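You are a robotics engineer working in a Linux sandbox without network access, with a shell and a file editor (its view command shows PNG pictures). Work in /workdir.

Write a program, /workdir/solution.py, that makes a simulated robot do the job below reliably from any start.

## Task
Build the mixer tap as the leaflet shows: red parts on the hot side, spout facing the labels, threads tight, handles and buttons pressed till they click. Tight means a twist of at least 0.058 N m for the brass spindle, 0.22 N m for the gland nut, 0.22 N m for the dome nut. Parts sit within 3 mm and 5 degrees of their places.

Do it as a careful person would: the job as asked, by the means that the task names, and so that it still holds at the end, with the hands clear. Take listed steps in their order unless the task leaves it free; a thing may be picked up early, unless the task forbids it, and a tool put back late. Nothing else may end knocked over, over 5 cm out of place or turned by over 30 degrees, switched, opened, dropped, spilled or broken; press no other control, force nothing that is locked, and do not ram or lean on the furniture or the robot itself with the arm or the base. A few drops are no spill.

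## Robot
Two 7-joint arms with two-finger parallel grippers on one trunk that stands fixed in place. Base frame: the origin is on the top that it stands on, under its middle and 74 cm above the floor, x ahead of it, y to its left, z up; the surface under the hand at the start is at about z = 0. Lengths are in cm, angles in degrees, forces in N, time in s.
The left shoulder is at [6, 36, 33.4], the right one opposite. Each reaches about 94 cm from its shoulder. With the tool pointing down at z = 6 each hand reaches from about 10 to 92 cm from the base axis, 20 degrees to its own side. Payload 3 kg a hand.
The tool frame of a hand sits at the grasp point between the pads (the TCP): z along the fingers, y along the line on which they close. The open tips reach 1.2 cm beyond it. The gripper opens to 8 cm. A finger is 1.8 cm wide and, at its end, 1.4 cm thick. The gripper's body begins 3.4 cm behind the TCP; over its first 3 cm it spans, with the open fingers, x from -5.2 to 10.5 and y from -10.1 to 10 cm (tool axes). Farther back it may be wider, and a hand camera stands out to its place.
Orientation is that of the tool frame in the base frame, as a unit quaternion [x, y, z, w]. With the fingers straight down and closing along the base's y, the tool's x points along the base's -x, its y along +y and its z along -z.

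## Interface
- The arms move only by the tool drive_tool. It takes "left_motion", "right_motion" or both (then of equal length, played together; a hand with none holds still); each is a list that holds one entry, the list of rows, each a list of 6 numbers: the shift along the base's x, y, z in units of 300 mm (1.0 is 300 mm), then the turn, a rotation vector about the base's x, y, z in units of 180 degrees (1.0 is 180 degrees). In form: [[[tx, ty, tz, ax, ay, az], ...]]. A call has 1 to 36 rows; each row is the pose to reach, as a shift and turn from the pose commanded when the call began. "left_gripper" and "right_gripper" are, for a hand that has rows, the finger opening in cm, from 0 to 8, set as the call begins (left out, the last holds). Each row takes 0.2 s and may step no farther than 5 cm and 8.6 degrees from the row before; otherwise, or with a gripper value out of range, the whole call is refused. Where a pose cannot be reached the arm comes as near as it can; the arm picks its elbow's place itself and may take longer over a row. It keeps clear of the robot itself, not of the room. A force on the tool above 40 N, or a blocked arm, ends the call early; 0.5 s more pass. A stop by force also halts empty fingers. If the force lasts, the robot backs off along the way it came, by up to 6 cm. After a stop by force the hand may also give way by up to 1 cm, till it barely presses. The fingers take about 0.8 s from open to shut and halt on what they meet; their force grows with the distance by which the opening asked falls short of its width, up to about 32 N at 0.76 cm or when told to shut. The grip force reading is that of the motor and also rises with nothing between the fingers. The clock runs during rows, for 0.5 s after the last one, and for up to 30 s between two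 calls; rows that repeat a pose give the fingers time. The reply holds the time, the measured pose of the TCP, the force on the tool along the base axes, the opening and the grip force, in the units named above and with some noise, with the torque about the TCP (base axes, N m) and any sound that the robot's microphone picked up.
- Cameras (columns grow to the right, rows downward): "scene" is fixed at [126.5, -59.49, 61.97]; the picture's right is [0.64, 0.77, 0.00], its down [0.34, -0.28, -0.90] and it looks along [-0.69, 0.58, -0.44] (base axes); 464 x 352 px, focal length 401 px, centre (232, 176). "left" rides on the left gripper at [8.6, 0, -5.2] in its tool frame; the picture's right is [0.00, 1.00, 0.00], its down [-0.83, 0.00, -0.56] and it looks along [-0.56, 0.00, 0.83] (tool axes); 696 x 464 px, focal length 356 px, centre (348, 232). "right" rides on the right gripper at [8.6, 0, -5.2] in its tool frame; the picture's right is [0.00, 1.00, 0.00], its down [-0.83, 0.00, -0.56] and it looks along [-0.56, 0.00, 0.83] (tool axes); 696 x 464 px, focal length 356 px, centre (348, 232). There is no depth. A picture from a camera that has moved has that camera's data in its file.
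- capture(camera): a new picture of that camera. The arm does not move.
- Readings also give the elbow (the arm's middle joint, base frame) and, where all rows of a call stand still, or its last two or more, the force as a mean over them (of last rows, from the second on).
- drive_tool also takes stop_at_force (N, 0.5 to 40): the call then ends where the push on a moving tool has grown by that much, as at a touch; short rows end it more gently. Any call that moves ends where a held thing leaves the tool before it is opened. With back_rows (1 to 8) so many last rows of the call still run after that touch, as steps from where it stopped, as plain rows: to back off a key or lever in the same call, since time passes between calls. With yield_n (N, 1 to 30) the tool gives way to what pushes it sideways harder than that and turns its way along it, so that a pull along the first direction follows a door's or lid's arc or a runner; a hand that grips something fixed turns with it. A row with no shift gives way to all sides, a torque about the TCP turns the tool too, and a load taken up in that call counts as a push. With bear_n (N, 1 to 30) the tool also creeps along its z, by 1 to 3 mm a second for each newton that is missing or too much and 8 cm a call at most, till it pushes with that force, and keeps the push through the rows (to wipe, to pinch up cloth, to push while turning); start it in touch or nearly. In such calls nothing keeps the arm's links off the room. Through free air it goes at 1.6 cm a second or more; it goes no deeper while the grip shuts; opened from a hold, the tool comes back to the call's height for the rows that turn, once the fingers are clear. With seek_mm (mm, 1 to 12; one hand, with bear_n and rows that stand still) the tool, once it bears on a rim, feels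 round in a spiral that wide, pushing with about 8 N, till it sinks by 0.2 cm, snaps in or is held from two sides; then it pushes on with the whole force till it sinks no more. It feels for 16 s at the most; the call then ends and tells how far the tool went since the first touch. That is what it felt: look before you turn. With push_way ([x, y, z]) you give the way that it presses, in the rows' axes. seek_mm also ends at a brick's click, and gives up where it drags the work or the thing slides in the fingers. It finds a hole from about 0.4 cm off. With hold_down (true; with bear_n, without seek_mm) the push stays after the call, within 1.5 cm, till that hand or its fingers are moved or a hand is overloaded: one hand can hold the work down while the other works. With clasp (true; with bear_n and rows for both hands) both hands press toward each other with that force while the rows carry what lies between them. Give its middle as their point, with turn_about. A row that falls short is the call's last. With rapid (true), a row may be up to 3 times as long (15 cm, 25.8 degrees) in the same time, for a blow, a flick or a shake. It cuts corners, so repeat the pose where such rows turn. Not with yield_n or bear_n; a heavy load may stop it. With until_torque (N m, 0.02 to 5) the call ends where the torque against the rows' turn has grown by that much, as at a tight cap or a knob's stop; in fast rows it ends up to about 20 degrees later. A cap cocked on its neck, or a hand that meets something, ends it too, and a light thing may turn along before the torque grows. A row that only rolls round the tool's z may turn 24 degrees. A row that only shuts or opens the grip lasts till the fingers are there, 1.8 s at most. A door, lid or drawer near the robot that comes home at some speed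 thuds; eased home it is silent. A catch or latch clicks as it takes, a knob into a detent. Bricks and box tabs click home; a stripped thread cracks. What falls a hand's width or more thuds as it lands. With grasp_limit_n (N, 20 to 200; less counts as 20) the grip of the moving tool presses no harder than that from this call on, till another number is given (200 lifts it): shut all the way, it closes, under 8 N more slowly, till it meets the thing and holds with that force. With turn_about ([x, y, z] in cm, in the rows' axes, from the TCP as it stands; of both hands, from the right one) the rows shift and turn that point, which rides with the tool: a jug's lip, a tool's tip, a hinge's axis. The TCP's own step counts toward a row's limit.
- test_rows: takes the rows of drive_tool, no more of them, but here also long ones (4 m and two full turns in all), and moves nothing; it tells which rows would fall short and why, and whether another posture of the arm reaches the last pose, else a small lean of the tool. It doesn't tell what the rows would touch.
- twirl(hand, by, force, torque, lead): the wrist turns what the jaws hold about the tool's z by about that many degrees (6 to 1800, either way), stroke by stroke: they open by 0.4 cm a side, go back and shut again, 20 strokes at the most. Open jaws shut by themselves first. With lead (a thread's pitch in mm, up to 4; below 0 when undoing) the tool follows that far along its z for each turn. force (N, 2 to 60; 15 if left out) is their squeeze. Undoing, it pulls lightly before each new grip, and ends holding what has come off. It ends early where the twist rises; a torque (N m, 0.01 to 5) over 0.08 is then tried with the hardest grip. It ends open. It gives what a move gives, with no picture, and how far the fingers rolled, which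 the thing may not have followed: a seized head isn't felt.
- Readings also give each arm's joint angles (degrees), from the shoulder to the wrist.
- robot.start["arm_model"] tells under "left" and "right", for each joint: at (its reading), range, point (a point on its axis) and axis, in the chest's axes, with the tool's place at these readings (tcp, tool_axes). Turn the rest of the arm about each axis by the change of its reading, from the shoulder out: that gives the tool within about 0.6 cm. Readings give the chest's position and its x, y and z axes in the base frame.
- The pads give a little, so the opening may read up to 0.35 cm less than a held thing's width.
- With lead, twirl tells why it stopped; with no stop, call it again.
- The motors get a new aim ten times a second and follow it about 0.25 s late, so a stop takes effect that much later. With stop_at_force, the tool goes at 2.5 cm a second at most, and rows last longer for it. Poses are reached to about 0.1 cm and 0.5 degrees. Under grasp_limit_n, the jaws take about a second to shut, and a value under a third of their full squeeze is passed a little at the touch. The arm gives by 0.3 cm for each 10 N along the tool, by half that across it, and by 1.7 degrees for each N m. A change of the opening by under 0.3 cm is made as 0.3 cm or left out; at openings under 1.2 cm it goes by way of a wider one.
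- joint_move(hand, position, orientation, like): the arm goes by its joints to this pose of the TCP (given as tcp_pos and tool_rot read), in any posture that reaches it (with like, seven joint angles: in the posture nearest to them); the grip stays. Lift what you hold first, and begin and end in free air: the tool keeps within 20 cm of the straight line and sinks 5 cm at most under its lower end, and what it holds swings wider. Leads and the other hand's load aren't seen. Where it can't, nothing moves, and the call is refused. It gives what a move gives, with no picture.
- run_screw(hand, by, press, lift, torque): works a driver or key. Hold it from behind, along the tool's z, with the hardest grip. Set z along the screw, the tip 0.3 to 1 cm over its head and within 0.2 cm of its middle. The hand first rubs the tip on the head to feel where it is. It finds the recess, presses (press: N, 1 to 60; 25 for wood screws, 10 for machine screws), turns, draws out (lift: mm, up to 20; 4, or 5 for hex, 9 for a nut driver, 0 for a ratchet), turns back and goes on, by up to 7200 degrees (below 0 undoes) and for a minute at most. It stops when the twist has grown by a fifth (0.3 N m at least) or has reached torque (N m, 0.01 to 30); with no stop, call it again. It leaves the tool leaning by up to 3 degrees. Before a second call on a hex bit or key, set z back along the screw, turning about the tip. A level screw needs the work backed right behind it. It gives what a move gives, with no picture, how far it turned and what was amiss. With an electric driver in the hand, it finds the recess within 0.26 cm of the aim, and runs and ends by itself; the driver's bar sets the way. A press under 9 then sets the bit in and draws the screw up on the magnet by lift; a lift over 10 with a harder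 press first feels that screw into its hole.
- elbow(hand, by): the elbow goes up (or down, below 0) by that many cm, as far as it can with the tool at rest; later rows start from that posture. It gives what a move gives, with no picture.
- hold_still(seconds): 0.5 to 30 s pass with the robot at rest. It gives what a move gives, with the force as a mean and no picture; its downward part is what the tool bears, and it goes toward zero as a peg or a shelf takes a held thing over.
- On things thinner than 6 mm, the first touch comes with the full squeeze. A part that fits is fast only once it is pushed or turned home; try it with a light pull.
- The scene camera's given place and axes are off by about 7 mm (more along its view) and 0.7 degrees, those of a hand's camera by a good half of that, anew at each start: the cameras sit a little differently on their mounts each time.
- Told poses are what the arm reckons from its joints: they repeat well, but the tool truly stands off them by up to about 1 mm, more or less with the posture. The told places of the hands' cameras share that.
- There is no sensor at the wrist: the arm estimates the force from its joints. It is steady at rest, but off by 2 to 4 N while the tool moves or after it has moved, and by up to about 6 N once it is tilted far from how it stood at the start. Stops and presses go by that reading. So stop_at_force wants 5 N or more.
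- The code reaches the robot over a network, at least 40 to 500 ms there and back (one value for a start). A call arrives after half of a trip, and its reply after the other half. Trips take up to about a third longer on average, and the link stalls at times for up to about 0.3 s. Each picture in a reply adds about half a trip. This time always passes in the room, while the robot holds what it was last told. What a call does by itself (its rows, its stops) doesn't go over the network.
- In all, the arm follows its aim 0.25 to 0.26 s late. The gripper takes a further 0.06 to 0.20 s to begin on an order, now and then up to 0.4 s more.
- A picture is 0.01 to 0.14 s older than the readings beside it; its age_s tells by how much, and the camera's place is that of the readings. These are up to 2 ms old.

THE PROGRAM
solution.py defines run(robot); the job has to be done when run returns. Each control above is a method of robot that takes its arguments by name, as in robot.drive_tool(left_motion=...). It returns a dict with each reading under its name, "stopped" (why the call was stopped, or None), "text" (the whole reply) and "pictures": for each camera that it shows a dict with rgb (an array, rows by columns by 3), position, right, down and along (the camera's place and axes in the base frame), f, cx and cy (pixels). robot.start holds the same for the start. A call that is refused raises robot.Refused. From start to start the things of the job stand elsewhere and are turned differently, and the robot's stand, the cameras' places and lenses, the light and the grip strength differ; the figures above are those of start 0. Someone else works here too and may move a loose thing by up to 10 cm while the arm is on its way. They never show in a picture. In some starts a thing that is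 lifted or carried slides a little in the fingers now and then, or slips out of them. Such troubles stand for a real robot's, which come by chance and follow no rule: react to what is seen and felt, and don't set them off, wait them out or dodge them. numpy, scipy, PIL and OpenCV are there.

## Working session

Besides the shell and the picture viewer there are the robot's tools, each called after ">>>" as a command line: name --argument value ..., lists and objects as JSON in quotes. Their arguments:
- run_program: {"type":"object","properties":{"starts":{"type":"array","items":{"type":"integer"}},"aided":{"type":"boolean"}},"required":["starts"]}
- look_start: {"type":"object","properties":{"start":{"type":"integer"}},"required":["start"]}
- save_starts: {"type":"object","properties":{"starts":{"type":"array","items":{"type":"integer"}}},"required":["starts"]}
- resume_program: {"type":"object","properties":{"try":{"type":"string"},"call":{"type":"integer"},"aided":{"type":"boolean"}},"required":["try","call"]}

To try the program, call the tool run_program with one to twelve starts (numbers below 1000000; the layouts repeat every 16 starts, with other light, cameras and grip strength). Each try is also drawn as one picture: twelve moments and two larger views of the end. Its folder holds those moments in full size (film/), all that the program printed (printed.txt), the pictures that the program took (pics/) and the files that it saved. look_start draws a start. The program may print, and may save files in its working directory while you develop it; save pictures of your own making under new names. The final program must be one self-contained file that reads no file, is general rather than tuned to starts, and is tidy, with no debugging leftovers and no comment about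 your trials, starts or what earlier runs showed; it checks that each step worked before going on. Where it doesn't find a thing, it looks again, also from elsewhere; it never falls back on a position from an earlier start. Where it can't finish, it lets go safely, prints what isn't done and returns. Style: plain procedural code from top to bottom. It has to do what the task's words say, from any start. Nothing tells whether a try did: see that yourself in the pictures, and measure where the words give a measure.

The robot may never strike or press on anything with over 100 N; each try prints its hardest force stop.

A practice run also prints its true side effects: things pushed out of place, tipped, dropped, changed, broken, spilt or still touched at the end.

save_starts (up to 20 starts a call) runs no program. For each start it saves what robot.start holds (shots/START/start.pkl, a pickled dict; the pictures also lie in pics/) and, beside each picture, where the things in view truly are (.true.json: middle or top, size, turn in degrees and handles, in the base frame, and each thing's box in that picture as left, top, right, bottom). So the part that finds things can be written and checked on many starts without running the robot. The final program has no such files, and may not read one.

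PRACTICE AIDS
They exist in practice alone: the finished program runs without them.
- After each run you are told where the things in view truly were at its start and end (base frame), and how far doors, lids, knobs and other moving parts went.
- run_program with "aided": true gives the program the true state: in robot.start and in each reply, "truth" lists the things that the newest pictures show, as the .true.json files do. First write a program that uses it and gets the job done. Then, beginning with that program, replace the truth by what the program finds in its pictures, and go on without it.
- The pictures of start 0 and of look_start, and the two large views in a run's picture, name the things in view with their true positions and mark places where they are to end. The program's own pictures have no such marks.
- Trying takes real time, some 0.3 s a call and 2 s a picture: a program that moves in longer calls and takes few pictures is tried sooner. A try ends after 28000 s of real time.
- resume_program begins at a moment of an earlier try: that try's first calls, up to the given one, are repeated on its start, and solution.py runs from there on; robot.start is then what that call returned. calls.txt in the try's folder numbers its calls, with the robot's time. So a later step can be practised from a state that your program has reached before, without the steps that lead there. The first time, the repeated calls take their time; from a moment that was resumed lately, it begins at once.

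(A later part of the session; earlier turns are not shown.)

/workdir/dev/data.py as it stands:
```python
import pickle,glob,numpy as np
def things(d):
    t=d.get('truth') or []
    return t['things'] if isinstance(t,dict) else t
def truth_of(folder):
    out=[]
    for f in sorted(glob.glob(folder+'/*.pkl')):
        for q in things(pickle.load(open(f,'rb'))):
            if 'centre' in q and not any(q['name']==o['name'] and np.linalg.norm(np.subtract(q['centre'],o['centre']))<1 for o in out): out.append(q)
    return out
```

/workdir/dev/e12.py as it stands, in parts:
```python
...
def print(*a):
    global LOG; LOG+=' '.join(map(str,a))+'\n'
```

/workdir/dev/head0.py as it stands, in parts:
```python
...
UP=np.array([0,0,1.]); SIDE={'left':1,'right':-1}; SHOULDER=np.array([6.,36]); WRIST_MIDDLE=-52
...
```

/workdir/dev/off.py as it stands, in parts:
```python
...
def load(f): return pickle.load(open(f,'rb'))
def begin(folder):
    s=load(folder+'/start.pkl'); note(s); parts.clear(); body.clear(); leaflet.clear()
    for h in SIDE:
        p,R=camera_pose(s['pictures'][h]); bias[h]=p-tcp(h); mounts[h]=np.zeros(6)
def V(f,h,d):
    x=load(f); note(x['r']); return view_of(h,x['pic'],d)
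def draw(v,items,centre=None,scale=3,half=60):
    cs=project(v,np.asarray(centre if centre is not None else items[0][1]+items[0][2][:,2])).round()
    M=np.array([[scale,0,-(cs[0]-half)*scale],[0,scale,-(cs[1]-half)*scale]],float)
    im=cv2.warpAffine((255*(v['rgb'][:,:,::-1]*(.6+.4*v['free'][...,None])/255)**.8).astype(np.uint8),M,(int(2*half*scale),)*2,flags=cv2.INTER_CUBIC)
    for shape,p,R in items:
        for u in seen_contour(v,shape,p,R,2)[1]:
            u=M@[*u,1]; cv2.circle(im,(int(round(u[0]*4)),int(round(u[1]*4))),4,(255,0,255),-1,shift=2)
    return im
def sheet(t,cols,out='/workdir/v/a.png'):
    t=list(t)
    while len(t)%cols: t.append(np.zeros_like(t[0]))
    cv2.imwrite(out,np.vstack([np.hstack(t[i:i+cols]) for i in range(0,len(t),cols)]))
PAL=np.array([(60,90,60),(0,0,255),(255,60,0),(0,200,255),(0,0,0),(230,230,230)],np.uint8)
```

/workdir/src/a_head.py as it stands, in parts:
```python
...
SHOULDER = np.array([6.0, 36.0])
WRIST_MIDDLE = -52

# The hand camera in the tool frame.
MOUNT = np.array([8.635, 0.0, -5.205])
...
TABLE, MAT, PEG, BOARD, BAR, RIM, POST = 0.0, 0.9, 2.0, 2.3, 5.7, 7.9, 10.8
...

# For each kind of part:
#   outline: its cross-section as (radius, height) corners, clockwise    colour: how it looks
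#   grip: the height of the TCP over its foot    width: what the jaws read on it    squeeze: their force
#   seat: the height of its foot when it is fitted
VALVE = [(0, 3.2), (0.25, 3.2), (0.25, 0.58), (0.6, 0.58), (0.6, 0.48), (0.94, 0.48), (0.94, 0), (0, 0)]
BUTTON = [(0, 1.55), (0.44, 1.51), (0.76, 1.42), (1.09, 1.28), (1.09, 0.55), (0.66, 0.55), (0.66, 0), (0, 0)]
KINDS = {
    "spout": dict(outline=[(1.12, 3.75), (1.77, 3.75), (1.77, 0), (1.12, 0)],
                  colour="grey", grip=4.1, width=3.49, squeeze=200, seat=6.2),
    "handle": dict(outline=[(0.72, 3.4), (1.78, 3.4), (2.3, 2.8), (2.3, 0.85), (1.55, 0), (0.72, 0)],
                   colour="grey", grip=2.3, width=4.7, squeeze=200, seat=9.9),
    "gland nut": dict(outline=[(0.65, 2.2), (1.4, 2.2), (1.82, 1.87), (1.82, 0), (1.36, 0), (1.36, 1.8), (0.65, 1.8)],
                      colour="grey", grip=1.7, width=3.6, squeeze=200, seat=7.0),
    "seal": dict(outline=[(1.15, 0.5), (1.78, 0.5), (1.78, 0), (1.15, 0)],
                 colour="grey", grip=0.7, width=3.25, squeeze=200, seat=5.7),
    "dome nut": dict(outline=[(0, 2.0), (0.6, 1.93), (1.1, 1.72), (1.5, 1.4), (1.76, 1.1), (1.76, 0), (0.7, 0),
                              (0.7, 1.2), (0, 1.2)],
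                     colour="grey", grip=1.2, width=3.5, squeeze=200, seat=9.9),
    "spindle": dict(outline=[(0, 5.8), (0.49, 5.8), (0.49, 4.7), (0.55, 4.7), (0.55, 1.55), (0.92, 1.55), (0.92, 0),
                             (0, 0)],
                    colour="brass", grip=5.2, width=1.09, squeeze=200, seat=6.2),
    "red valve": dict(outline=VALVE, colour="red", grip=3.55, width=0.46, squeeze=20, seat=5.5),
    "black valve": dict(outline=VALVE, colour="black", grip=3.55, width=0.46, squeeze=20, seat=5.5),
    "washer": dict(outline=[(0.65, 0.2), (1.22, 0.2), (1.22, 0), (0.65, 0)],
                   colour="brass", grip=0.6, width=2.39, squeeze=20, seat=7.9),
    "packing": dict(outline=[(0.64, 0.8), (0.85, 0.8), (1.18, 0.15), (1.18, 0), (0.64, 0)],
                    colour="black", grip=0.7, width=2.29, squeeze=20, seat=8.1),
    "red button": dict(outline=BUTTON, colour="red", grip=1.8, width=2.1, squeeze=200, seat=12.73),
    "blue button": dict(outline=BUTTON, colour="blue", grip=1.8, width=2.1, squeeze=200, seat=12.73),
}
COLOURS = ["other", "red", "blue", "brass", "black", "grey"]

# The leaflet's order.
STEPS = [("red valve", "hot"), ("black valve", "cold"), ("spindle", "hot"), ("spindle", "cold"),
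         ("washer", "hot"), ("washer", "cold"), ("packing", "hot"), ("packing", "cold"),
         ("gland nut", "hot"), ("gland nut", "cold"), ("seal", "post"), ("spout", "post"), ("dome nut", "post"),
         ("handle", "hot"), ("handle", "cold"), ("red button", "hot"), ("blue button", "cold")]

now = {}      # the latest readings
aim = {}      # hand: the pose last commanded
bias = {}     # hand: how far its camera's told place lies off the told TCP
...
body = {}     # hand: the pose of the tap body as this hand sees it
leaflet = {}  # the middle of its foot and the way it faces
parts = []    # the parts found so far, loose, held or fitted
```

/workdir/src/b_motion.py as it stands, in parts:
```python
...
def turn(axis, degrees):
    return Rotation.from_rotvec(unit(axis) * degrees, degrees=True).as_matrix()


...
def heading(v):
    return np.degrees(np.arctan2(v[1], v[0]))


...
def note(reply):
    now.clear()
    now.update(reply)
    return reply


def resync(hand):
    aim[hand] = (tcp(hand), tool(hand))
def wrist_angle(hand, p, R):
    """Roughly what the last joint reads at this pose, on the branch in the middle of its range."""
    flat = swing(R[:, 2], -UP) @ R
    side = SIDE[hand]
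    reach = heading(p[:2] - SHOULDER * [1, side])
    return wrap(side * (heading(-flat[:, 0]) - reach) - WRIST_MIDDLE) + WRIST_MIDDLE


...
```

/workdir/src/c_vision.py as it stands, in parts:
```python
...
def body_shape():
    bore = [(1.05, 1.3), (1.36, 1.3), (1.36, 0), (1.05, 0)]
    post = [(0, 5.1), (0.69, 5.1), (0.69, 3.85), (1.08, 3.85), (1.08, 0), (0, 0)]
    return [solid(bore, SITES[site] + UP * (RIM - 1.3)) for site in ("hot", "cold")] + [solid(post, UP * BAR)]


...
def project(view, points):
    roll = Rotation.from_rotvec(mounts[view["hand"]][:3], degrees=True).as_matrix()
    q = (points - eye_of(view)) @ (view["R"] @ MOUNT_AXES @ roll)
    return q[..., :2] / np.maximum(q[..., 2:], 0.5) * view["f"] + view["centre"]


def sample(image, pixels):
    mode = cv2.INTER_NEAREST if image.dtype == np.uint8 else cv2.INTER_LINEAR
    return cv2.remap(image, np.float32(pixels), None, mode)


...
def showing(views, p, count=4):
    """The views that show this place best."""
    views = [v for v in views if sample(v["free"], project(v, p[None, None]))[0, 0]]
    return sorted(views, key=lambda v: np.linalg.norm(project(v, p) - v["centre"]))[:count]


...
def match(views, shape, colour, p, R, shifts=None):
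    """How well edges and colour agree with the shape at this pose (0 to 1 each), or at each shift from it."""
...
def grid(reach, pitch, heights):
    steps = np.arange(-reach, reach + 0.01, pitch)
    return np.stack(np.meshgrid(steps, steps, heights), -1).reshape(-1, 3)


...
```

View /workdir/v/a.png

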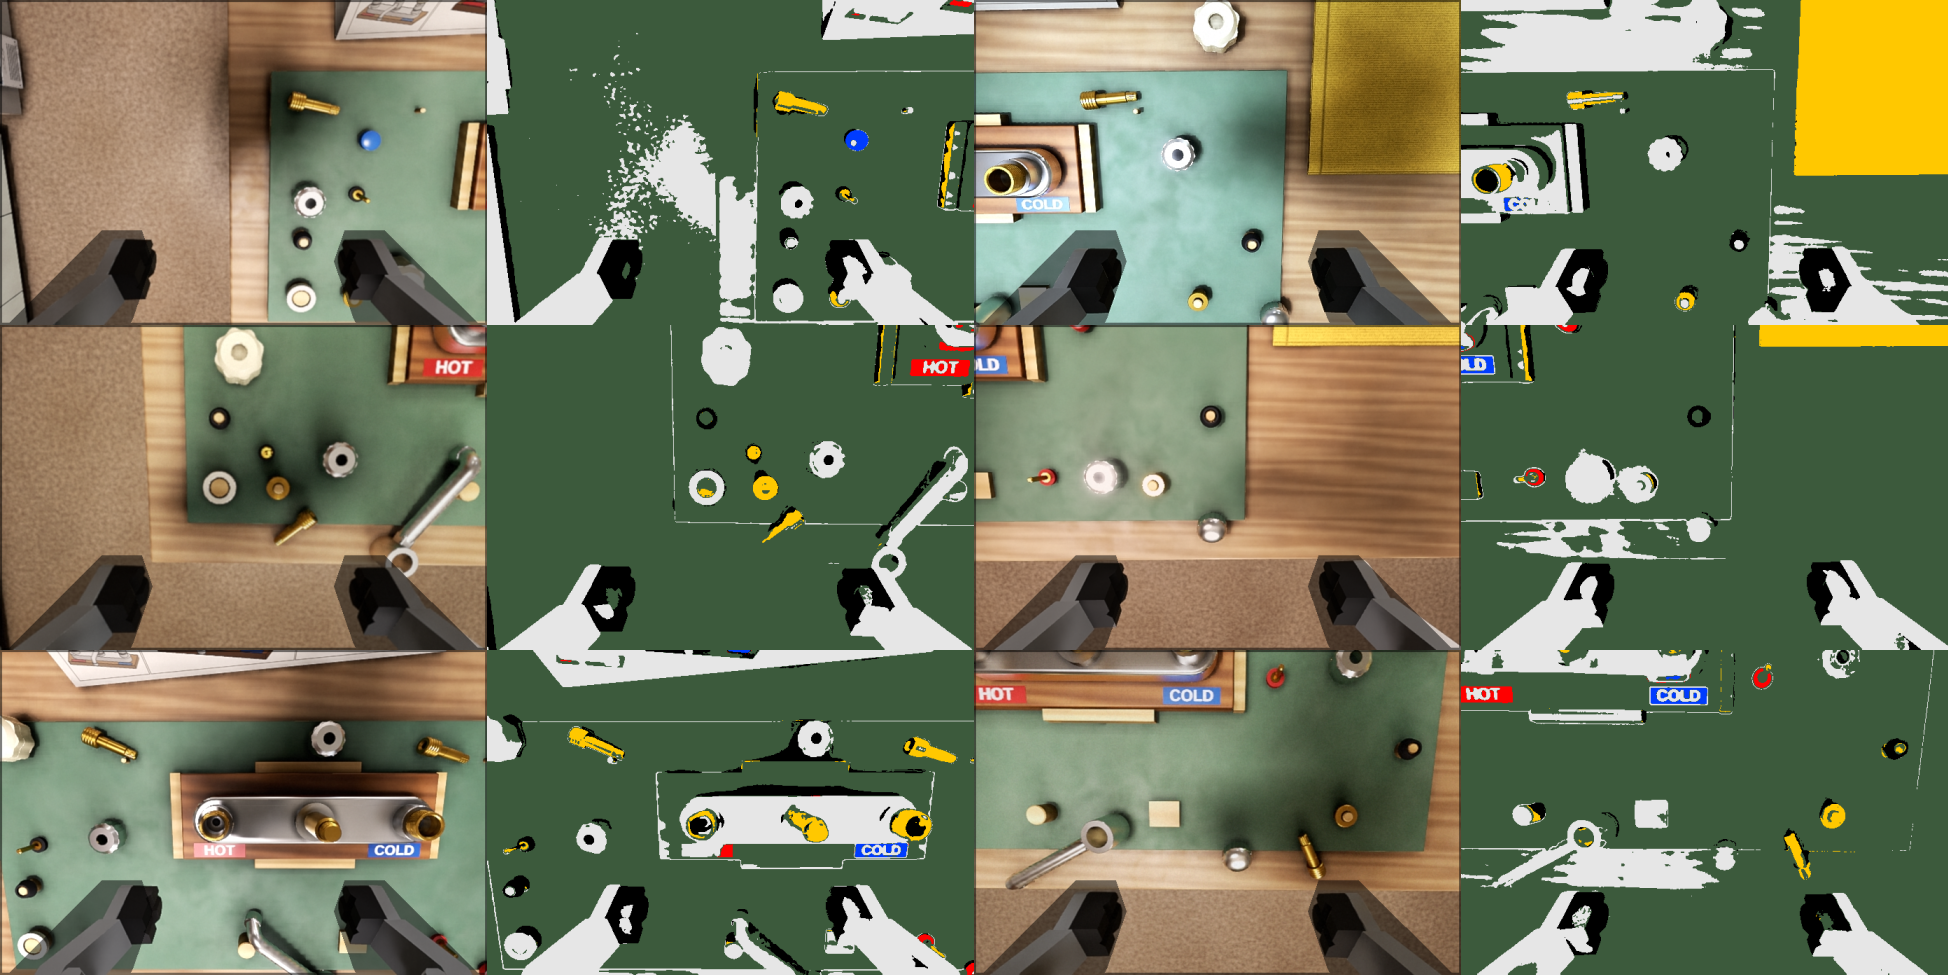

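```bash
cd /workdir && cat > src/d_scene.py <<'E'
# ---------------------------------------------------------------- finding things

def spots(views, colour, size, level, count):
    """The places at this level where most edges of this colour show."""
    plane = np.stack(np.meshgrid(np.arange(24, 80, 0.25), np.arange(-66, 56, 0.25), [level]), -1)[:, :, 0]
    found, seen = np.zeros((2, *plane.shape[:2]), np.float32)
    for view in views:
        pixels = project(view, plane)
        free = sample(view["free"], pixels)
        edgy = np.linalg.norm(sample(view["broad"], pixels), axis=2)
        found += free * edgy * (sample(view["colours"], pixels) == COLOURS.index(colour))
        seen += free
    density = cv2.GaussianBlur(found / np.maximum(seen, 1), (0, 0), 4 * size)
    tops = (density == cv2.dilate(density, np.ones((9, 9)))) & (density > 0.015)
    return plane[tops][np.argsort(-density[tops])][:count]


def find_body(views):
    """The rough pose of the tap body, from its red and blue labels and its rims."""
    shape, shifts, best = body_shape(), grid(1.8, 0.2, [-0.4, 0, 0.4]), (0.2, None)
    for red in spots(views, "red", 1.5, BOARD, 5):
        for blue in spots(views, "blue", 1.5, BOARD, 4):
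            if abs(np.linalg.norm(blue - red) - 16.5) < 2.5:
                for twist in (-4, -2, 0, 2, 4):
                    R = turn(UP, heading(blue - red) - 90 + twist)
                    p = (red + blue) / 2 - R @ [3.8, 0, BOARD]
                    near = showing(views, p + UP * RIM, 2)
                    scores = np.array([match([view], shape, None, p, R, shifts)[0] for view in near])
                    if near and scores.max(1).mean() > best[0]:
                        best = scores.max(1).mean(), (p + shifts[scores.argmax(1)].mean(0) * [1, 1, 0], R)
    return best[1]


def calibrate(hand, views, p, R):
    """Measures the camera's seat on its mount and the body's pose together; False if they do not agree."""
    shape, shifts = body_shape(), grid(2.0, 0.125, [-0.6, -0.3, 0, 0.3, 0.6])
    marks = np.array([SITES["hot"] + UP * RIM, SITES["cold"] + UP * RIM, UP * POST])
    mounts[hand] = np.zeros(6)
    seen = [project(view, marks @ R.T + p + shifts[match([view], shape, None, p, R, shifts)[0].argmax()])
            for view in views]

    def misfit(x):
        mounts[hand] = x[3:] * 0.4
        placed = marks @ (turn(UP, x[2]) @ R).T + p + [x[0], x[1], 0]
        return np.concatenate([(project(view, placed) - pixels).ravel() for view, pixels in zip(views, seen)] + [x])

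    x = least_squares(misfit, least_squares(misfit, np.zeros(9), loss="soft_l1").x, loss="cauchy", f_scale=2).x
    misfit(x)
    p, R = p + [x[0], x[1], 0], turn(UP, x[2]) @ R
    body[hand] = fit(views, shape, p, R, [0.5, 0.5, 0.02, 0.02, 0.02, 2] + [0.4] * 6, p + UP * RIM, (5, 4, 3, 2, 2))
    return match(views, shape, None, *body[hand])[0][0] > 0.4


def find_leaflet(views):
    """Finds the leaflet's foot: a line 42 cm long with paper behind it and bare table before it."""
    plane = np.stack(np.meshgrid(np.arange(16, 48, 0.25), np.arange(-60, 60, 0.25), [TABLE]), -1)[:, :, 0]
    paper, seen = np.zeros((2, *plane.shape[:2]), np.float32)
    for view in views:
        pixels = project(view, plane)
        rgb, free = sample(view["rgb"], pixels), sample(view["free"], pixels)
        paper += free * (0.25 - np.minimum((rgb[..., 0] - rgb[..., 2]) / (rgb.max(2) + 10), 0.5))
        seen += free
    paper = cv2.GaussianBlur(paper / np.maximum(seen, 1), (0, 0), 1.5)
    feet = np.stack(np.meshgrid(np.arange(24, 40, 0.5), np.arange(-36, 36.0)), -1).reshape(-1, 1, 2)
    best = -np.inf
    for yaw in np.arange(-20, 20.1, 1.5):
        front, along = turn(UP, yaw)[:2, :2].T
        line = feet + np.arange(-20.5, 21)[:, None] * along
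        behind, before = (sample(paper, (line + d * front - [16, -60]) * 4) for d in (-0.7, 0.7))
        scores = (behind - before).mean(1)
        if scores.max() > best:
            best = scores.max()
            leaflet.update(foot=np.append(feet[scores.argmax(), 0], TABLE), R=turn(UP, yaw))
    return best > 0.05


def middle(part):
    return part["p"] + part["R"][:, 2] * KINDS[part["kind"]]["height"] / 2


def depth_below(kind, R):
    """How far a part in this attitude reaches below its foot."""
    r, h = np.transpose(KINDS[kind]["outline"])
    return np.max(r * np.hypot(R[2, 0], R[2, 1]) - h * R[2, 2])


def attitudes(kind):
    """The ways a part may rest, in lists from the likely to the unlikely."""
    def tipped(tilt, pitch):
        return [turn(UP, yaw) @ turn([0, 1, 0], tilt) for yaw in range(0, 360, pitch)]
    if kind == "spout":
        return [tipped(-4, 6), tipped(-18, 6), [R @ turn([1, 0, 0], a) for a in (80, -80) for R in tipped(0, 8)]]
    if kind == "spindle":
        return [tipped(96, 12), [np.eye(3)] + tipped(84, 12) + tipped(108, 12)]
    lying = [] if kind in ("washer", "seal") else tipped(104 if "valve" in kind else 90, 20)
    return [[np.eye(3)], tipped(22, 45), tipped(180, 360) + tipped(55, 30) + lying]


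def judged(views, kind, p, R):
    """The part at this pose, with a score for how well the views bear it out."""
    edges, colour = match(views, KINDS[kind]["shape"], KINDS[kind]["colour"], p, R)
    return dict(kind=kind, p=p, R=R, state="loose", score=edges[0] + 0.4 * min(colour[0] * 2, 1) - 0.4)


def refined(views, kind, p, R, reaches):
    pivot = middle(dict(kind=kind, p=p, R=R))
    return judged(views, kind, *fit(views, KINDS[kind]["shape"], p, R, [0.5, 0.5, 0.2, 6, 6, 6], pivot, reaches))


def try_spot(views, kind, spot, rotations, levels):
    """The best reading of what lies at the spot as a part of this kind."""
    spec, best = KINDS[kind], (-np.inf,)
    views = showing(views, spot, 3)
    shifts = grid(1.5, 0.25, levels)
    for R in rotations if views else []:
        p = (spot - R[:, 2] * spec["height"] / 2) * [1, 1, 0] + UP * depth_below(kind, R)
        edges, colour = match(views, spec["shape"], spec["colour"], p + shifts.mean(0), R, shifts - shifts.mean(0))
        scores = edges + 0.3 * colour
        if scores.max() > best[0]:
            best = scores.max(), p + shifts[scores.argmax()], R
    return refined(views, kind, *best[1:], (3, 2, 2)) if views else None


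E
cat > dev/t2.py <<'E'
exec(open('dev/off.py').read())
t=[]
for s in (0,1,2,3,4,6,12,13):
    f=f'runs/013_start{s}'; begin(f); t0=time.time()
    S=[V(f'{f}/s{h[0]}{k}.pkl',h,29) for h in SIDE for k in range(4)]
    p,R=find_body(S); print(s,'rough',p,heading(R[:,0]).round(1),round(time.time()-t0,1), spots(S,'red',1.5,BOARD,2).tolist(),spots(S,'blue',1.5,BOARD,2).tolist())
    for h in SIDE:
        C=[V(f'{f}/c{h[0]}{k}.pkl',h,20) for k in range(5)]; t0=time.time()
        ok=calibrate(h,C,p,R)
        print('   ',h[0],ok,body[h][0],Rotation.from_matrix(body[h][1]).as_rotvec(degrees=True),mounts[h],np.array([match([c],body_shape(),None,*body[h])[0][0] for c in C]),round(time.time()-t0,1))
        if h=='left' and s in (0,4): t+=[draw(C[k],[(body_shape(),*body[h])],body[h][0]+body[h][1]@SITES[n]+UP*8,3,60) for k,n in ((0,'hot'),(1,'post'),(2,'cold'),(3,'hot'),(4,'cold'))]
    print('   leaflet',find_leaflet(S),leaflet['foot'],heading(leaflet['R'][:,0]))
    pickle.dump((dict(mounts),dict(body),dict(leaflet)),open(f+'/cal.p','wb'))
sheet(t,5)
E
python dev/t2.py
```

```text
Traceback (most recent call last):
  File "/workdir/dev/t2.py", line 6, in <module>
    p,R=find_body(S); print(s,'rough',p,heading(R[:,0]).round(1),round(time.time()-t0,1), spots(S,'red',1.5,BOARD,2).tolist(),spots(S,'blue',1.5,BOARD,2).tolist())
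    ^^^
TypeError: cannot unpack non-iterable NoneType object
```

View /workdir/v/a.png

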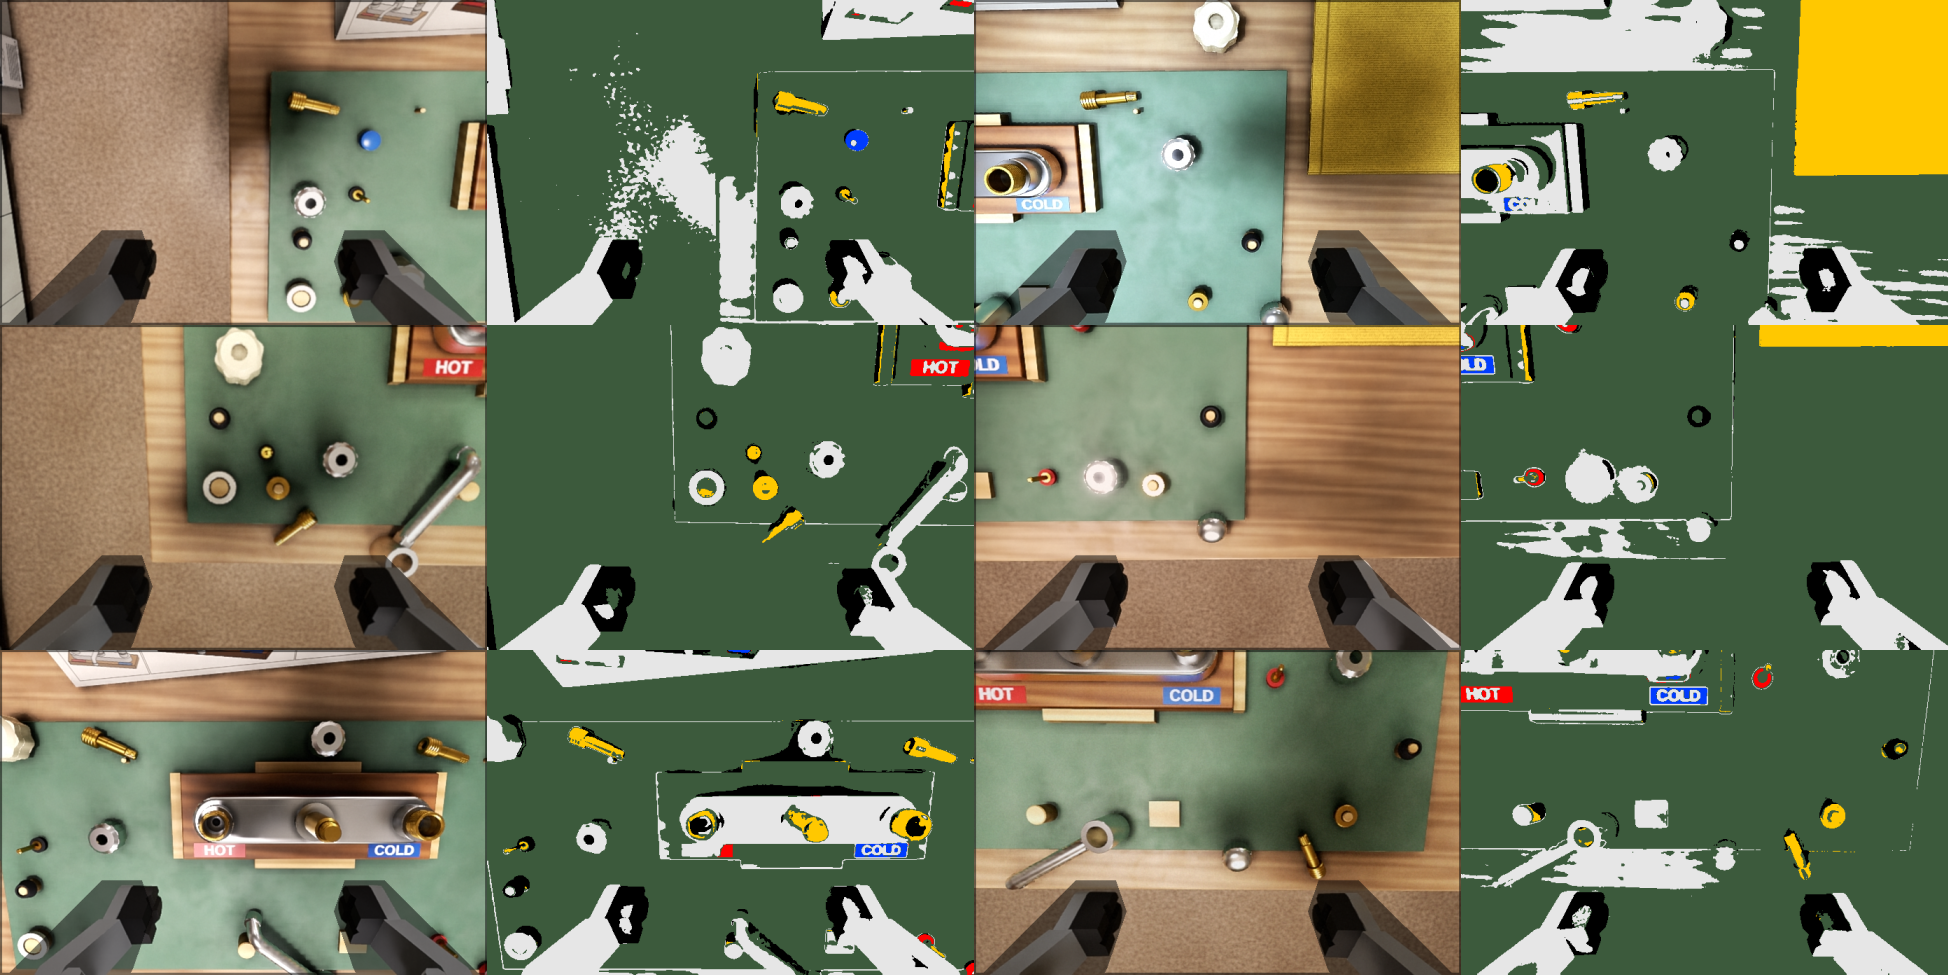

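```bash
cd /workdir && python - <<'E'
exec(open('dev/off.py').read())
for s in (0,1,13):
    f=f'runs/013_start{s}'; begin(f); t0=time.time()
    S=[V(f'{f}/s{h[0]}{k}.pkl',h,29) for h in SIDE for k in range(4)]
    print(spots(S,'red',1.5,BOARD,5)[:,:2].tolist(),spots(S,'blue',1.5,BOARD,4)[:,:2].tolist())
    p=np.array([50.5,-1 if s<2 else -11,0]); sh=grid(1.8,.2,[-.4,0,.4])
    for v in showing(S,p+UP*RIM):
        m=match([v],body_shape(),None,p,np.eye(3),sh)[0]; print(m.max(),sh[m.argmax()])
E
```

```text
[[70.75, 19.75], [54.25, -11.0], [59.0, 18.25], [33.5, -18.5]] [[47.5, -27.5], [53.75, 9.75], [33.75, -11.5]]
0.6038350455911013 [-0.2  0.2  0.4]
0.5962594427388329 [ 0.2 -0.  -0.4]
[[64.25, 13.5], [54.5, -11.25], [70.25, 5.75]] [[49.0, -28.75], [54.5, 8.75]]
0.6151912992122723 [ 0.4 -0.   0. ]
0.6048446079570192 [ 0.4 -0.2 -0.4]
[[71.25, 13.5], [54.5, -20.5], [67.0, 6.5]] [[54.25, -1.0], [53.25, -51.25], [38.5, 53.75]]
0.4756421983994378 [-0.   0.2 -0.4]
0.487600912845074 [ 0.4 -0.   0.4]
```

```bash
cd /workdir && sed -i 's/np.linalg.norm(blue - red) - 16.5) < 2.5/np.linalg.norm(blue - red) - 20.3) < 2.5/' src/d_scene.py && python dev/t2.py
```

```text
0 rough [50.5  -0.88  0.  ] -0.6 1.7 [[70.75, 19.75, 2.3], [54.25, -11.0, 2.3]] [[47.5, -27.5, 2.3], [53.75, 9.75, 2.3]]
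    l True [50.52 -0.98 -0.05] [-0.    0.   -0.21] [-0.73  0.03 -0.04 -0.05 -0.23  0.37] [0.69 0.75 0.64 0.62 0.68] 0.7
    r True [50.51 -0.99 -0.02] [ 0.08 -0.   -0.28] [-0.45 -0.01  0.26  0.58 -0.17 -0.33] [0.66 0.73 0.56 0.58 0.67] 0.8
   leaflet True [ 35. -10.   0.] 2.4999999999974998
1 rough [50.9  -1.05  0.  ] 0.0 1.3 [[64.25, 13.5, 2.3], [54.5, -11.25, 2.3]] [[49.0, -28.75, 2.3], [54.5, 8.75, 2.3]]
    l True [50.51 -0.95 -0.06] [0.04 0.   0.12] [ 0.11 -0.18  0.25  0.32  0.11  0.16] [0.74 0.75 0.73 0.65 0.74] 1.0
    r True [50.47 -1.03 -0.  ] [-0.04 -0.    0.22] [-0.05  0.27 -0.31  0.39  0.21 -0.05] [0.68 0.73 0.6  0.6  0.68] 0.6
   leaflet True [33. -3.  0.] -0.49999999999950007
2 rough [50.75 -5.85  0.  ] 0.0 1.0 [[42.75, 1.5, 2.3], [54.75, -15.5, 2.3]] [[56.75, -27.75, 2.3], [54.75, 4.0, 2.3]]
    l True [50.53 -6.   -0.07] [-0.04  0.    0.03] [-0.08 -0.11  0.08  0.44  0.01 -0.01] [0.71 0.76 0.74 0.69 0.74] 0.7
    r True [50.47 -5.98 -0.09] [-0.02 -0.    0.08] [-0.06  0.03 -0.03  0.35 -0.05  0.13] [0.7  0.72 0.57 0.63 0.68] 0.7
   leaflet True [32. 35.  0.] -0.49999999999950007
3 rough [50.18 -5.82  0.  ] 0.7 1.4 [[51.0, 21.25, 2.3], [54.0, -15.5, 2.3]] [[46.75, -35.0, 2.3], [53.75, 3.75, 2.3]]
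    l True [50.47 -6.06 -0.08] [ 0.06  0.   -0.73] [-0.41 -0.05  0.9  -0.49 -0.26  0.23] [0.7  0.72 0.69 0.6  0.73] 0.8
    r True [50.57 -6.03 -0.09] [-0.09 -0.    0.25] [-0.35  0.1  -0.44 -0.05 -0.25 -0.16] [0.7  0.75 0.63 0.61 0.7 ] 0.7
   leaflet True [33.5 34.   0. ] 0.9999999999989999
4 rough [ 50.43 -10.87   0.  ] 0.7 1.0 [[40.75, 5.75, 2.3], [54.25, -20.25, 2.3]] [[44.5, -48.25, 2.3], [54.0, -1.0, 2.3]]
    l True [ 50.49 -10.94  -0.1 ] [-0.    0.32  0.49] [-0.27 -0.37 -0.01 -0.27  0.41  0.45] [0.72 0.76 0.64 0.61 0.69] 0.9
    r True [ 50.47 -11.    -0.1 ] [-0.28  0.21  0.54] [-0.14 -0.24 -0.6  -0.29 -0.19  0.33] [0.65 0.68 0.58 0.57 0.64] 0.7
   leaflet True [33.5  1.   0. ] 3.9999999999959996
6 rough [50.65 -5.78  0.  ] 0.0 1.0 [[41.75, 15.5, 2.3], [54.75, -15.5, 2.3]] [[47.5, -42.5, 2.3], [54.75, 4.75, 2.3]]
    l True [50.49 -5.95 -0.12] [-0.   0.  -0.4] [ 0.57  0.16 -0.02  0.09 -0.04 -0.03] [0.71 0.73 0.69 0.57 0.7 ] 0.8
    r True [50.49 -5.99 -0.02] [-0.01 -0.    0.15] [ 0.41 -0.14  0.02  0.14 -0.27  0.22] [0.73 0.76 0.61 0.61 0.71] 0.7
   leaflet True [32. 35.  0.] -0.49999999999950007
12 rough [50.2  -6.08  0.  ] 0.0 1.0 [[49.5, 14.5, 2.3], [54.0, -16.25, 2.3]] [[48.0, -43.0, 2.3], [54.0, 4.5, 2.3]]
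    l True [50.51 -6.01 -0.12] [-0.01 -0.    0.32] [-0.2   0.24  0.24 -0.08 -0.27  0.  ] [0.72 0.75 0.68 0.58 0.68] 0.7
    r True [50.71 -5.91  0.01] [-0.01 -0.35  0.44] [-0.28  0.5   0.21 -0.54  0.2   0.14] [0.69 0.73 0.59 0.59 0.69] 0.8
   leaflet True [32.5 35.   0. ] -0.49999999999950007
13 rough [ 50.88 -11.1    0.  ] 0.7 1.2 [[71.25, 13.5, 2.3], [54.5, -20.5, 2.3]] [[54.25, -1.0, 2.3], [53.25, -51.25, 2.3]]
    l True [ 50.48 -10.93  -0.09] [0.01 0.46 0.81] [ 0.19  0.21 -0.53 -0.12  0.    0.72] [0.68 0.76 0.66 0.61 0.68] 0.7
    r True [ 50.55 -10.98   0.01] [ 0.   -0.    0.19] [ 0.06 -0.28 -0.06  0.56 -0.24 -0.7 ] [0.71 0.75 0.63 0.6  0.69] 0.6
   leaflet True [ 34. -19.   0.] 3.9999999999959996
```

```bash
cd /workdir && cat >> dev/off.py <<'E'
NAME={'swivel spout':'spout','fluted handle':'handle','gland nut':'gland nut','spout seal':'seal','dome nut':'dome nut','brass spindle':'spindle','red jumper valve':'red valve','black jumper valve':'black valve','brass washer':'washer','cone packing':'packing','red index button':'red button','blue index button':'blue button'}
def tmid(part):
    return part['p']+part['R']@[6.4,0,1.6] if part['kind']=='spout' else middle(part)
def nearest_truth(T,part):
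    d=[(np.linalg.norm(np.subtract(q['centre'],tmid(part))),q) for q in T if NAME.get(q['name'])==part['kind']]
    return min(d,key=lambda x:x[0]) if d else (99,None)
E
cat > dev/t3.py <<'E'
exec(open('dev/off.py').read())
res={}
for s in map(int,sys.argv[1:]):
    f=f'runs/013_start{s}'; begin(f); m,b_,l=load(f+'/cal.p'); mounts.update(m); body.update(b_); leaflet.update(l)
    S=[V(f'{f}/s{h[0]}{k}.pkl',h,29) for h in SIDE for k in range(4)]; T=truth_of(f); t0=time.time()
    print('start',s)
    for kind,spec in KINDS.items():
        out=[]; t1=time.time()
        for rank,spot in enumerate(spots(S,spec['colour'],.9,2.2,40)):
            q=(spot-body['left'][0])@body['left'][1]
            if (abs(q[0])<5 and abs(q[1])<14.5) or spot[0]<33.5: continue
            if len(out)>(13 if spec['colour']=='grey' else 7): break
            r=try_spot(S,kind,spot,attitudes(kind)[0],[0,.45,.9,2.0])
            if r is None: continue
            d,q=nearest_truth(T,r); r['d']=d; r['rank']=len(out); out.append(r)
        out.sort(key=lambda r:-r['score'])
        def other(r):
            q=min(T,key=lambda q:np.linalg.norm(np.subtract(q['centre'],middle(r))))
            return NAME.get(q['name'],q['name'])[:5] if np.linalg.norm(np.subtract(q['centre'],middle(r)))<2 else '(%.0f,%.0f)'%tuple(r['p'][:2])
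        print('  %-11s %.1fs'%(kind,time.time()-t1),' '.join(('*%.2f[%.2f#%d]'%(r['score'],r['d'],r['rank']) if r['d']<1 else '%.2f%s'%(r['score'],other(r))) for r in out[:5]))
E
python dev/t3.py 0 1 4 13
```

```text
start 0
  spout       18.5s *0.45[0.44#2] 0.44(34,-11) 0.37seal 0.35(35,-8) 0.29handl
  handle      1.0s *0.53[0.18#7] *0.52[0.15#6] *0.45[0.24#12] 0.35seal 0.31gland
  gland nut   0.9s 0.57seal *0.52[0.12#1] *0.43[0.09#5] 0.38(34,-11) 0.37dome 
  seal        0.8s *0.85[0.15#4] 0.46gland 0.45gland 0.44dome  0.28(73,-0)
  dome nut    0.7s 0.69seal 0.54gland *0.53[0.63#0] 0.47gland 0.36handl
  spindle     2.6s *0.52[0.10#1] *0.43[0.24#0] 0.30(51,40) 0.27(41,40) 0.25(45,39)
  red valve   0.1s *0.69[0.12#1] 0.28(71,20)
  black valve 0.5s *0.54[0.12#7] 0.33packi 0.31packi 0.14(45,-8) 0.11(45,-15)
  washer      0.3s *0.74[0.04#6] *0.73[0.16#5] 0.26spind 0.23(43,-36) 0.20(51,41)
  packing     0.4s *0.82[0.17#0] *0.75[0.06#1] 0.57black 0.10seal 0.10gland
  red button  0.1s *0.72[0.06#0] 0.51red v
  blue button 0.1s *0.81[0.12#0] 0.15(33,-11)
start 1
  spout       15.7s *0.49[0.66#7] 0.32(44,-66) 0.30seal 0.28dome  0.28(35,-65)
  handle      0.9s *0.53[0.07#6] *0.52[0.20#8] *0.48[0.14#10] 0.31seal 0.31gland
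  gland nut   0.8s 0.58seal *0.57[0.04#2] *0.53[0.04#5] 0.36dome  0.31(69,1)
  seal        0.7s *0.87[0.06#4] 0.43gland 0.41gland 0.40dome  0.33(43,-67)
  dome nut    0.7s 0.75seal *0.58[0.18#0] 0.49gland 0.45(43,-67) 0.43gland
  spindle     2.6s *0.65[0.05#4] *0.54[0.07#2] 0.31(51,40) 0.23(33,40) 0.21(45,41)
  red valve   0.2s *0.71[0.14#1] 0.29(64,14)
  black valve 0.4s 0.42packi 0.38packi 0.14(45,-9) 0.10(45,-9) 0.03(69,-11)
  washer      0.3s *0.75[0.06#7] 0.24spind 0.22(51,41) 0.21(35,40) 0.20(43,41)
  packing     0.4s *0.81[0.12#1] *0.78[0.07#0] 0.16(67,-8) 0.07(67,-10) 0.02(47,-8)
  red button  0.1s *0.88[0.08#0] 0.48red v
  blue button 0.1s *0.81[0.08#0]
start 4
  spout       18.4s 0.44seal 0.36(33,-15) 0.33(34,-19) 0.28gland 0.27(33,-4)
  handle      0.9s *0.60[0.10#7] *0.52[0.16#5] *0.52[0.16#6] 0.36seal 0.32gland
  gland nut   0.9s 0.64seal *0.61[0.06#3] *0.57[0.15#1] 0.35dome  0.33handl
  seal        0.8s *0.89[0.17#4] 0.48gland 0.43gland 0.34handl 0.33dome 
  dome nut    0.7s 0.78seal 0.53gland 0.47gland *0.47[0.32#2] 0.45handl
  spindle     3.1s *0.52[0.10#0] 0.49(54,53) *0.39[0.25#2] 0.26(54,55) 0.21(50,44)
  red valve   0.2s *0.71[0.10#1] 0.30red b
  black valve 0.5s 0.38packi 0.32packi 0.14spind 0.11(34,-22) 0.10(70,-35)
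  washer      0.4s *0.77[0.11#6] *0.73[0.13#3] 0.31spind 0.27(53,55) 0.27(53,55)
  packing     0.5s *0.79[0.12#1] *0.76[0.10#0] 0.27spind 0.24(71,-35) 0.11seal
  red button  0.1s *0.81[0.05#0] 0.54red v
  blue button 0.1s *0.92[0.27#0] 0.31(38,55)
start 13
  spout       18.4s 0.54(32,-17) 0.48(33,-31) 0.42seal 0.40(32,-24) 0.36gland
  handle      1.0s *0.66[0.91#9] *0.60[0.13#8] *0.45[0.11#11] 0.44gland 0.37(32,-31)
  gland nut   0.9s 0.62seal *0.61[0.17#7] *0.61[0.06#4] 0.52handl 0.38handl
  seal        0.9s *0.89[0.11#5] 0.50gland 0.45gland 0.36(33,-31) 0.33dome 
  dome nut    0.7s 0.77seal 0.58gland *0.52[0.64#2] 0.49gland 0.45(42,-46)
  spindle     3.0s *0.58[0.16#2] *0.48[0.30#0] 0.46(54,53) 0.33(31,30) 0.28(54,56)
  red valve   0.2s *0.48[0.28#1] 0.31red b -0.15(32,-36)
  black valve 0.4s *0.75[0.15#6] 0.39packi 0.34packi 0.16(76,-7) 0.11(43,-12)
  washer      0.3s *0.75[0.11#6] *0.68[0.19#7] 0.29(52,55) 0.27(42,3) 0.26(41,-35)
  packing     0.4s *0.81[0.08#0] *0.63[0.25#1] 0.39black 0.11gland 0.10seal
  red button  0.2s *0.65[0.35#0] 0.55red v -0.04(32,-36)
  blue button 0.1s *0.90[0.30#0] 0.32(38,54)
```

```bash
cd /workdir && python - <<'E'
exec(open('dev/off.py').read())
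t=[]
for s in (0,1,2,3,4,6,12,13):
    f=f'runs/013_start{s}'; begin(f); m,b_,l=load(f+'/cal.p'); mounts.update(m)
    S=[V(f'{f}/s{h[0]}{k}.pkl',h,29) for h in SIDE for k in range(4)]; T=truth_of(f)
    q=[q for q in T if q['name']=='black jumper valve'][0]; c=np.array(q['centre'])-[0,0,1.2]
    for v in (showing(S,c)*2)[:2]:
        u=project(v,c).round().astype(int)
        a=cv2.getRectSubPix(np.uint8(v['rgb'][:,:,::-1]),(50,50),tuple(map(float,u))); b=cv2.getRectSubPix(PAL[v['colours']],(50,50),tuple(map(float,u)))
        t.append(cv2.resize(np.vstack([a,b]),None,fx=2.4,fy=2.4,interpolation=cv2.INTER_NEAREST))
sheet(t,16)
E
```

```text
(no output)
```

View /workdir/v/a.png

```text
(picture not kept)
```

```bash
cd /workdir && ls src && python - <<'E'
import re
s=open('src/a_head.py').read()
a=s.index('# For each kind of part:'); b=s.index('COLOURS =')
s=s[:a]+'''# For each kind of part:
#   outline  its cross-section as (radius, height) corners, clockwise
#   grip     the height of the TCP over its foot     width    what the jaws read on it
#   entered  its foot is lower once it has found its way in
#   seat     the height of its foot when it is fitted
#   probe    the jaws' opening for feeling its top
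#   thread   the lead in mm, the turns, and the torques in N m to run it down and to tighten it
VALVE = dict(outline=[(0, 3.2), (0.25, 3.2), (0.25, 0.58), (0.6, 0.58), (0.6, 0.48), (0.94, 0.48), (0.94, 0), (0, 0)],
             grip=3.55, width=0.46, squeeze=20, entered=7.0, seat=5.5, probe=0)
BUTTON = dict(outline=[(0, 1.55), (0.44, 1.51), (0.76, 1.42), (1.09, 1.28), (1.09, 0.55), (0.66, 0.55), (0.66, 0),
                       (0, 0)],
              grip=1.85, width=2.1, squeeze=200, entered=13.4, seat=12.73, probe=0)
KINDS = {
    "seal": dict(outline=[(1.15, 0.5), (1.78, 0.5), (1.78, 0), (1.15, 0)], colour="grey",
                 grip=0.7, width=3.25, squeeze=200, entered=10.3, seat=5.7, probe=2.5),
    "handle": dict(outline=[(0.72, 3.4), (1.78, 3.4), (2.3, 2.8), (2.3, 0.85), (1.55, 0), (0.72, 0)], colour="grey",
                   grip=2.3, width=4.7, squeeze=200, entered=11.3, seat=9.9, probe=1.6),
    "gland nut": dict(outline=[(0.65, 2.2), (1.4, 2.2), (1.82, 1.87), (1.82, 0), (1.36, 0), (1.36, 1.8), (0.65, 1.8)],
                      colour="grey", grip=1.9, width=3.6, squeeze=200, entered=7.75, seat=7.0, probe=1.6,
                      thread=(1.7, 3.0, 0.26, 0.32)),
    "spout": dict(outline=[(1.12, 3.75), (1.77, 3.75), (1.77, 0), (1.12, 0)], colour="grey",
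                  grip=4.1, width=3.49, squeeze=200, entered=6.6, seat=6.2, probe=2.4),
    "dome nut": dict(outline=[(0, 2.0), (0.6, 1.93), (1.1, 1.72), (1.5, 1.4), (1.76, 1.1), (1.76, 0), (0.7, 0),
                              (0.7, 1.2), (0, 1.2)],
                     colour="grey", grip=1.35, width=3.5, squeeze=200, entered=11.0, seat=9.9, probe=0,
                     thread=(1.5, 5.6, 0.26, 0.32)),
    "spindle": dict(outline=[(0, 5.8), (0.49, 5.8), (0.49, 4.7), (0.55, 4.7), (0.55, 1.55), (0.92, 1.55), (0.92, 0),
                             (0, 0)],
                    colour="brass", grip=5.2, width=1.09, squeeze=200, entered=7.5, seat=6.2, probe=0,
                    thread=(3.0, 2.9, 0.075, 0.09)),
    "washer": dict(outline=[(0.65, 0.2), (1.22, 0.2), (1.22, 0), (0.65, 0)], colour="brass",
                   grip=0.6, width=2.39, squeeze=20, entered=11.4, seat=7.9, probe=1.4),
    "packing": dict(outline=[(0.64, 0.8), (0.85, 0.8), (1.18, 0.15), (1.18, 0), (0.64, 0)], colour="black",
                    grip=0.7, width=2.29, squeeze=20, entered=11.4, seat=8.1, probe=1.3),
    "red valve": dict(VALVE, colour="red"),
    "black valve": dict(VALVE, colour="black"),
    "red button": dict(BUTTON, colour="red"),
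    "blue button": dict(BUTTON, colour="blue"),
}
'''+s[b:]
s=s.replace('''parts = []    # the parts found so far, loose, held or fitted
''','''parts = []    # the parts found so far: kind, pose, and whether they are loose, fitted or in which hand
bumps = []    # places where the fingertips met something that was not on the map
heard = []    # the replies that told of a click
''')
s=s.replace('''WRIST_MIDDLE = -52
''','''WRIST_MIDDLE = -52
TIP = 1.2
''')
open('src/a_head.py','w').write(s)

s=open('src/b_motion.py').read()
s=s.replace('''    now.update(reply)
    return reply
''','''    now.update(reply)
    if "snap" in reply["text"] or "click" in reply["text"]:
        heard.append(reply["t"])
    return reply
''')
s=s.replace('SHOULDER * [1, side]','SHOULDER * [1, side]')
open('src/b_motion.py','w').write(s)

s=open('src/d_scene.py').read()
s=s.replace('(density > 0.015)','(density > 0.008)')
s=s.replace('''        paper += free * (0.25 - np.minimum((rgb[..., 0] - rgb[..., 2]) / (rgb.max(2) + 10), 0.5))
''','''        paper += free * (0.35 - np.clip((rgb[..., 0] - rgb[..., 2]) / (rgb.max(2) + 10), 0, 0.4))
''')
s=s.replace('''    return best > 0.05
''','''    return best > 0.08
''')
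s+='''def on_body(hand, offset):
    p, R = body[hand]
    return p + R @ offset


def may_lie_at(spot, kind):
    """Whether a missing part could be there: near the mat, off the tap and the leaflet, and on no known part."""
    x, y, _ = (spot - body["right"][0]) @ body["right"][1]
    ahead, beside, _ = (spot - leaflet["foot"]) @ leaflet["R"]
    if abs(y) > 50 or (ahead < 0.5 and abs(beside) < 23):
        return False
    for part in parts:
        gaps = np.linalg.norm(bulk(part)[:, :2] - spot[:2], axis=1)
        if gaps.min() < 0.6 or np.linalg.norm((middle(part) - spot)[:2]) < KINDS[part["kind"]]["radius"]:
            return False
    return True


def missing(kind):
    return sum(name == kind for name, _ in STEPS) - sum(part["kind"] == kind for part in parts)


def find_parts(views):
    """Adds the missing parts that the views show, the plainest first."""
    for tier, enough in ((0, 0.42), (1, 0.42), (2, 0.42), (0, 0.3), (1, 0.3)):
        for kind, spec in KINDS.items():
            if not missing(kind) or tier >= len(attitudes(kind)):
                continue
            levels = [TABLE, 0.45, MAT] + [PEG] * (kind in ("washer", "packing", "seal"))
            places = [spot for spot in spots(views, spec["colour"], 0.9, 2.2, 80)
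                      if may_lie_at(spot, kind) and relief_at(spot) < BOARD][:16]
            readings = [try_spot(views, kind, spot, attitudes(kind)[tier], levels) for spot in places]
            for part in sorted(filter(None, readings), key=lambda part: -part["score"]):
                if missing(kind) and part["score"] > enough and may_lie_at(middle(part), kind):
                    parts.append(part)


'''
open('src/d_scene.py','w').write(s)
E
sed -n 1,12p runs/018_start0/printed.txt | cut -c1-200; grep -rh "heard" runs/0*/printed.txt | cut -c150-300 | head -5
```

```text
a_head.py
b_motion.py
c_vision.py
d_scene.py
```

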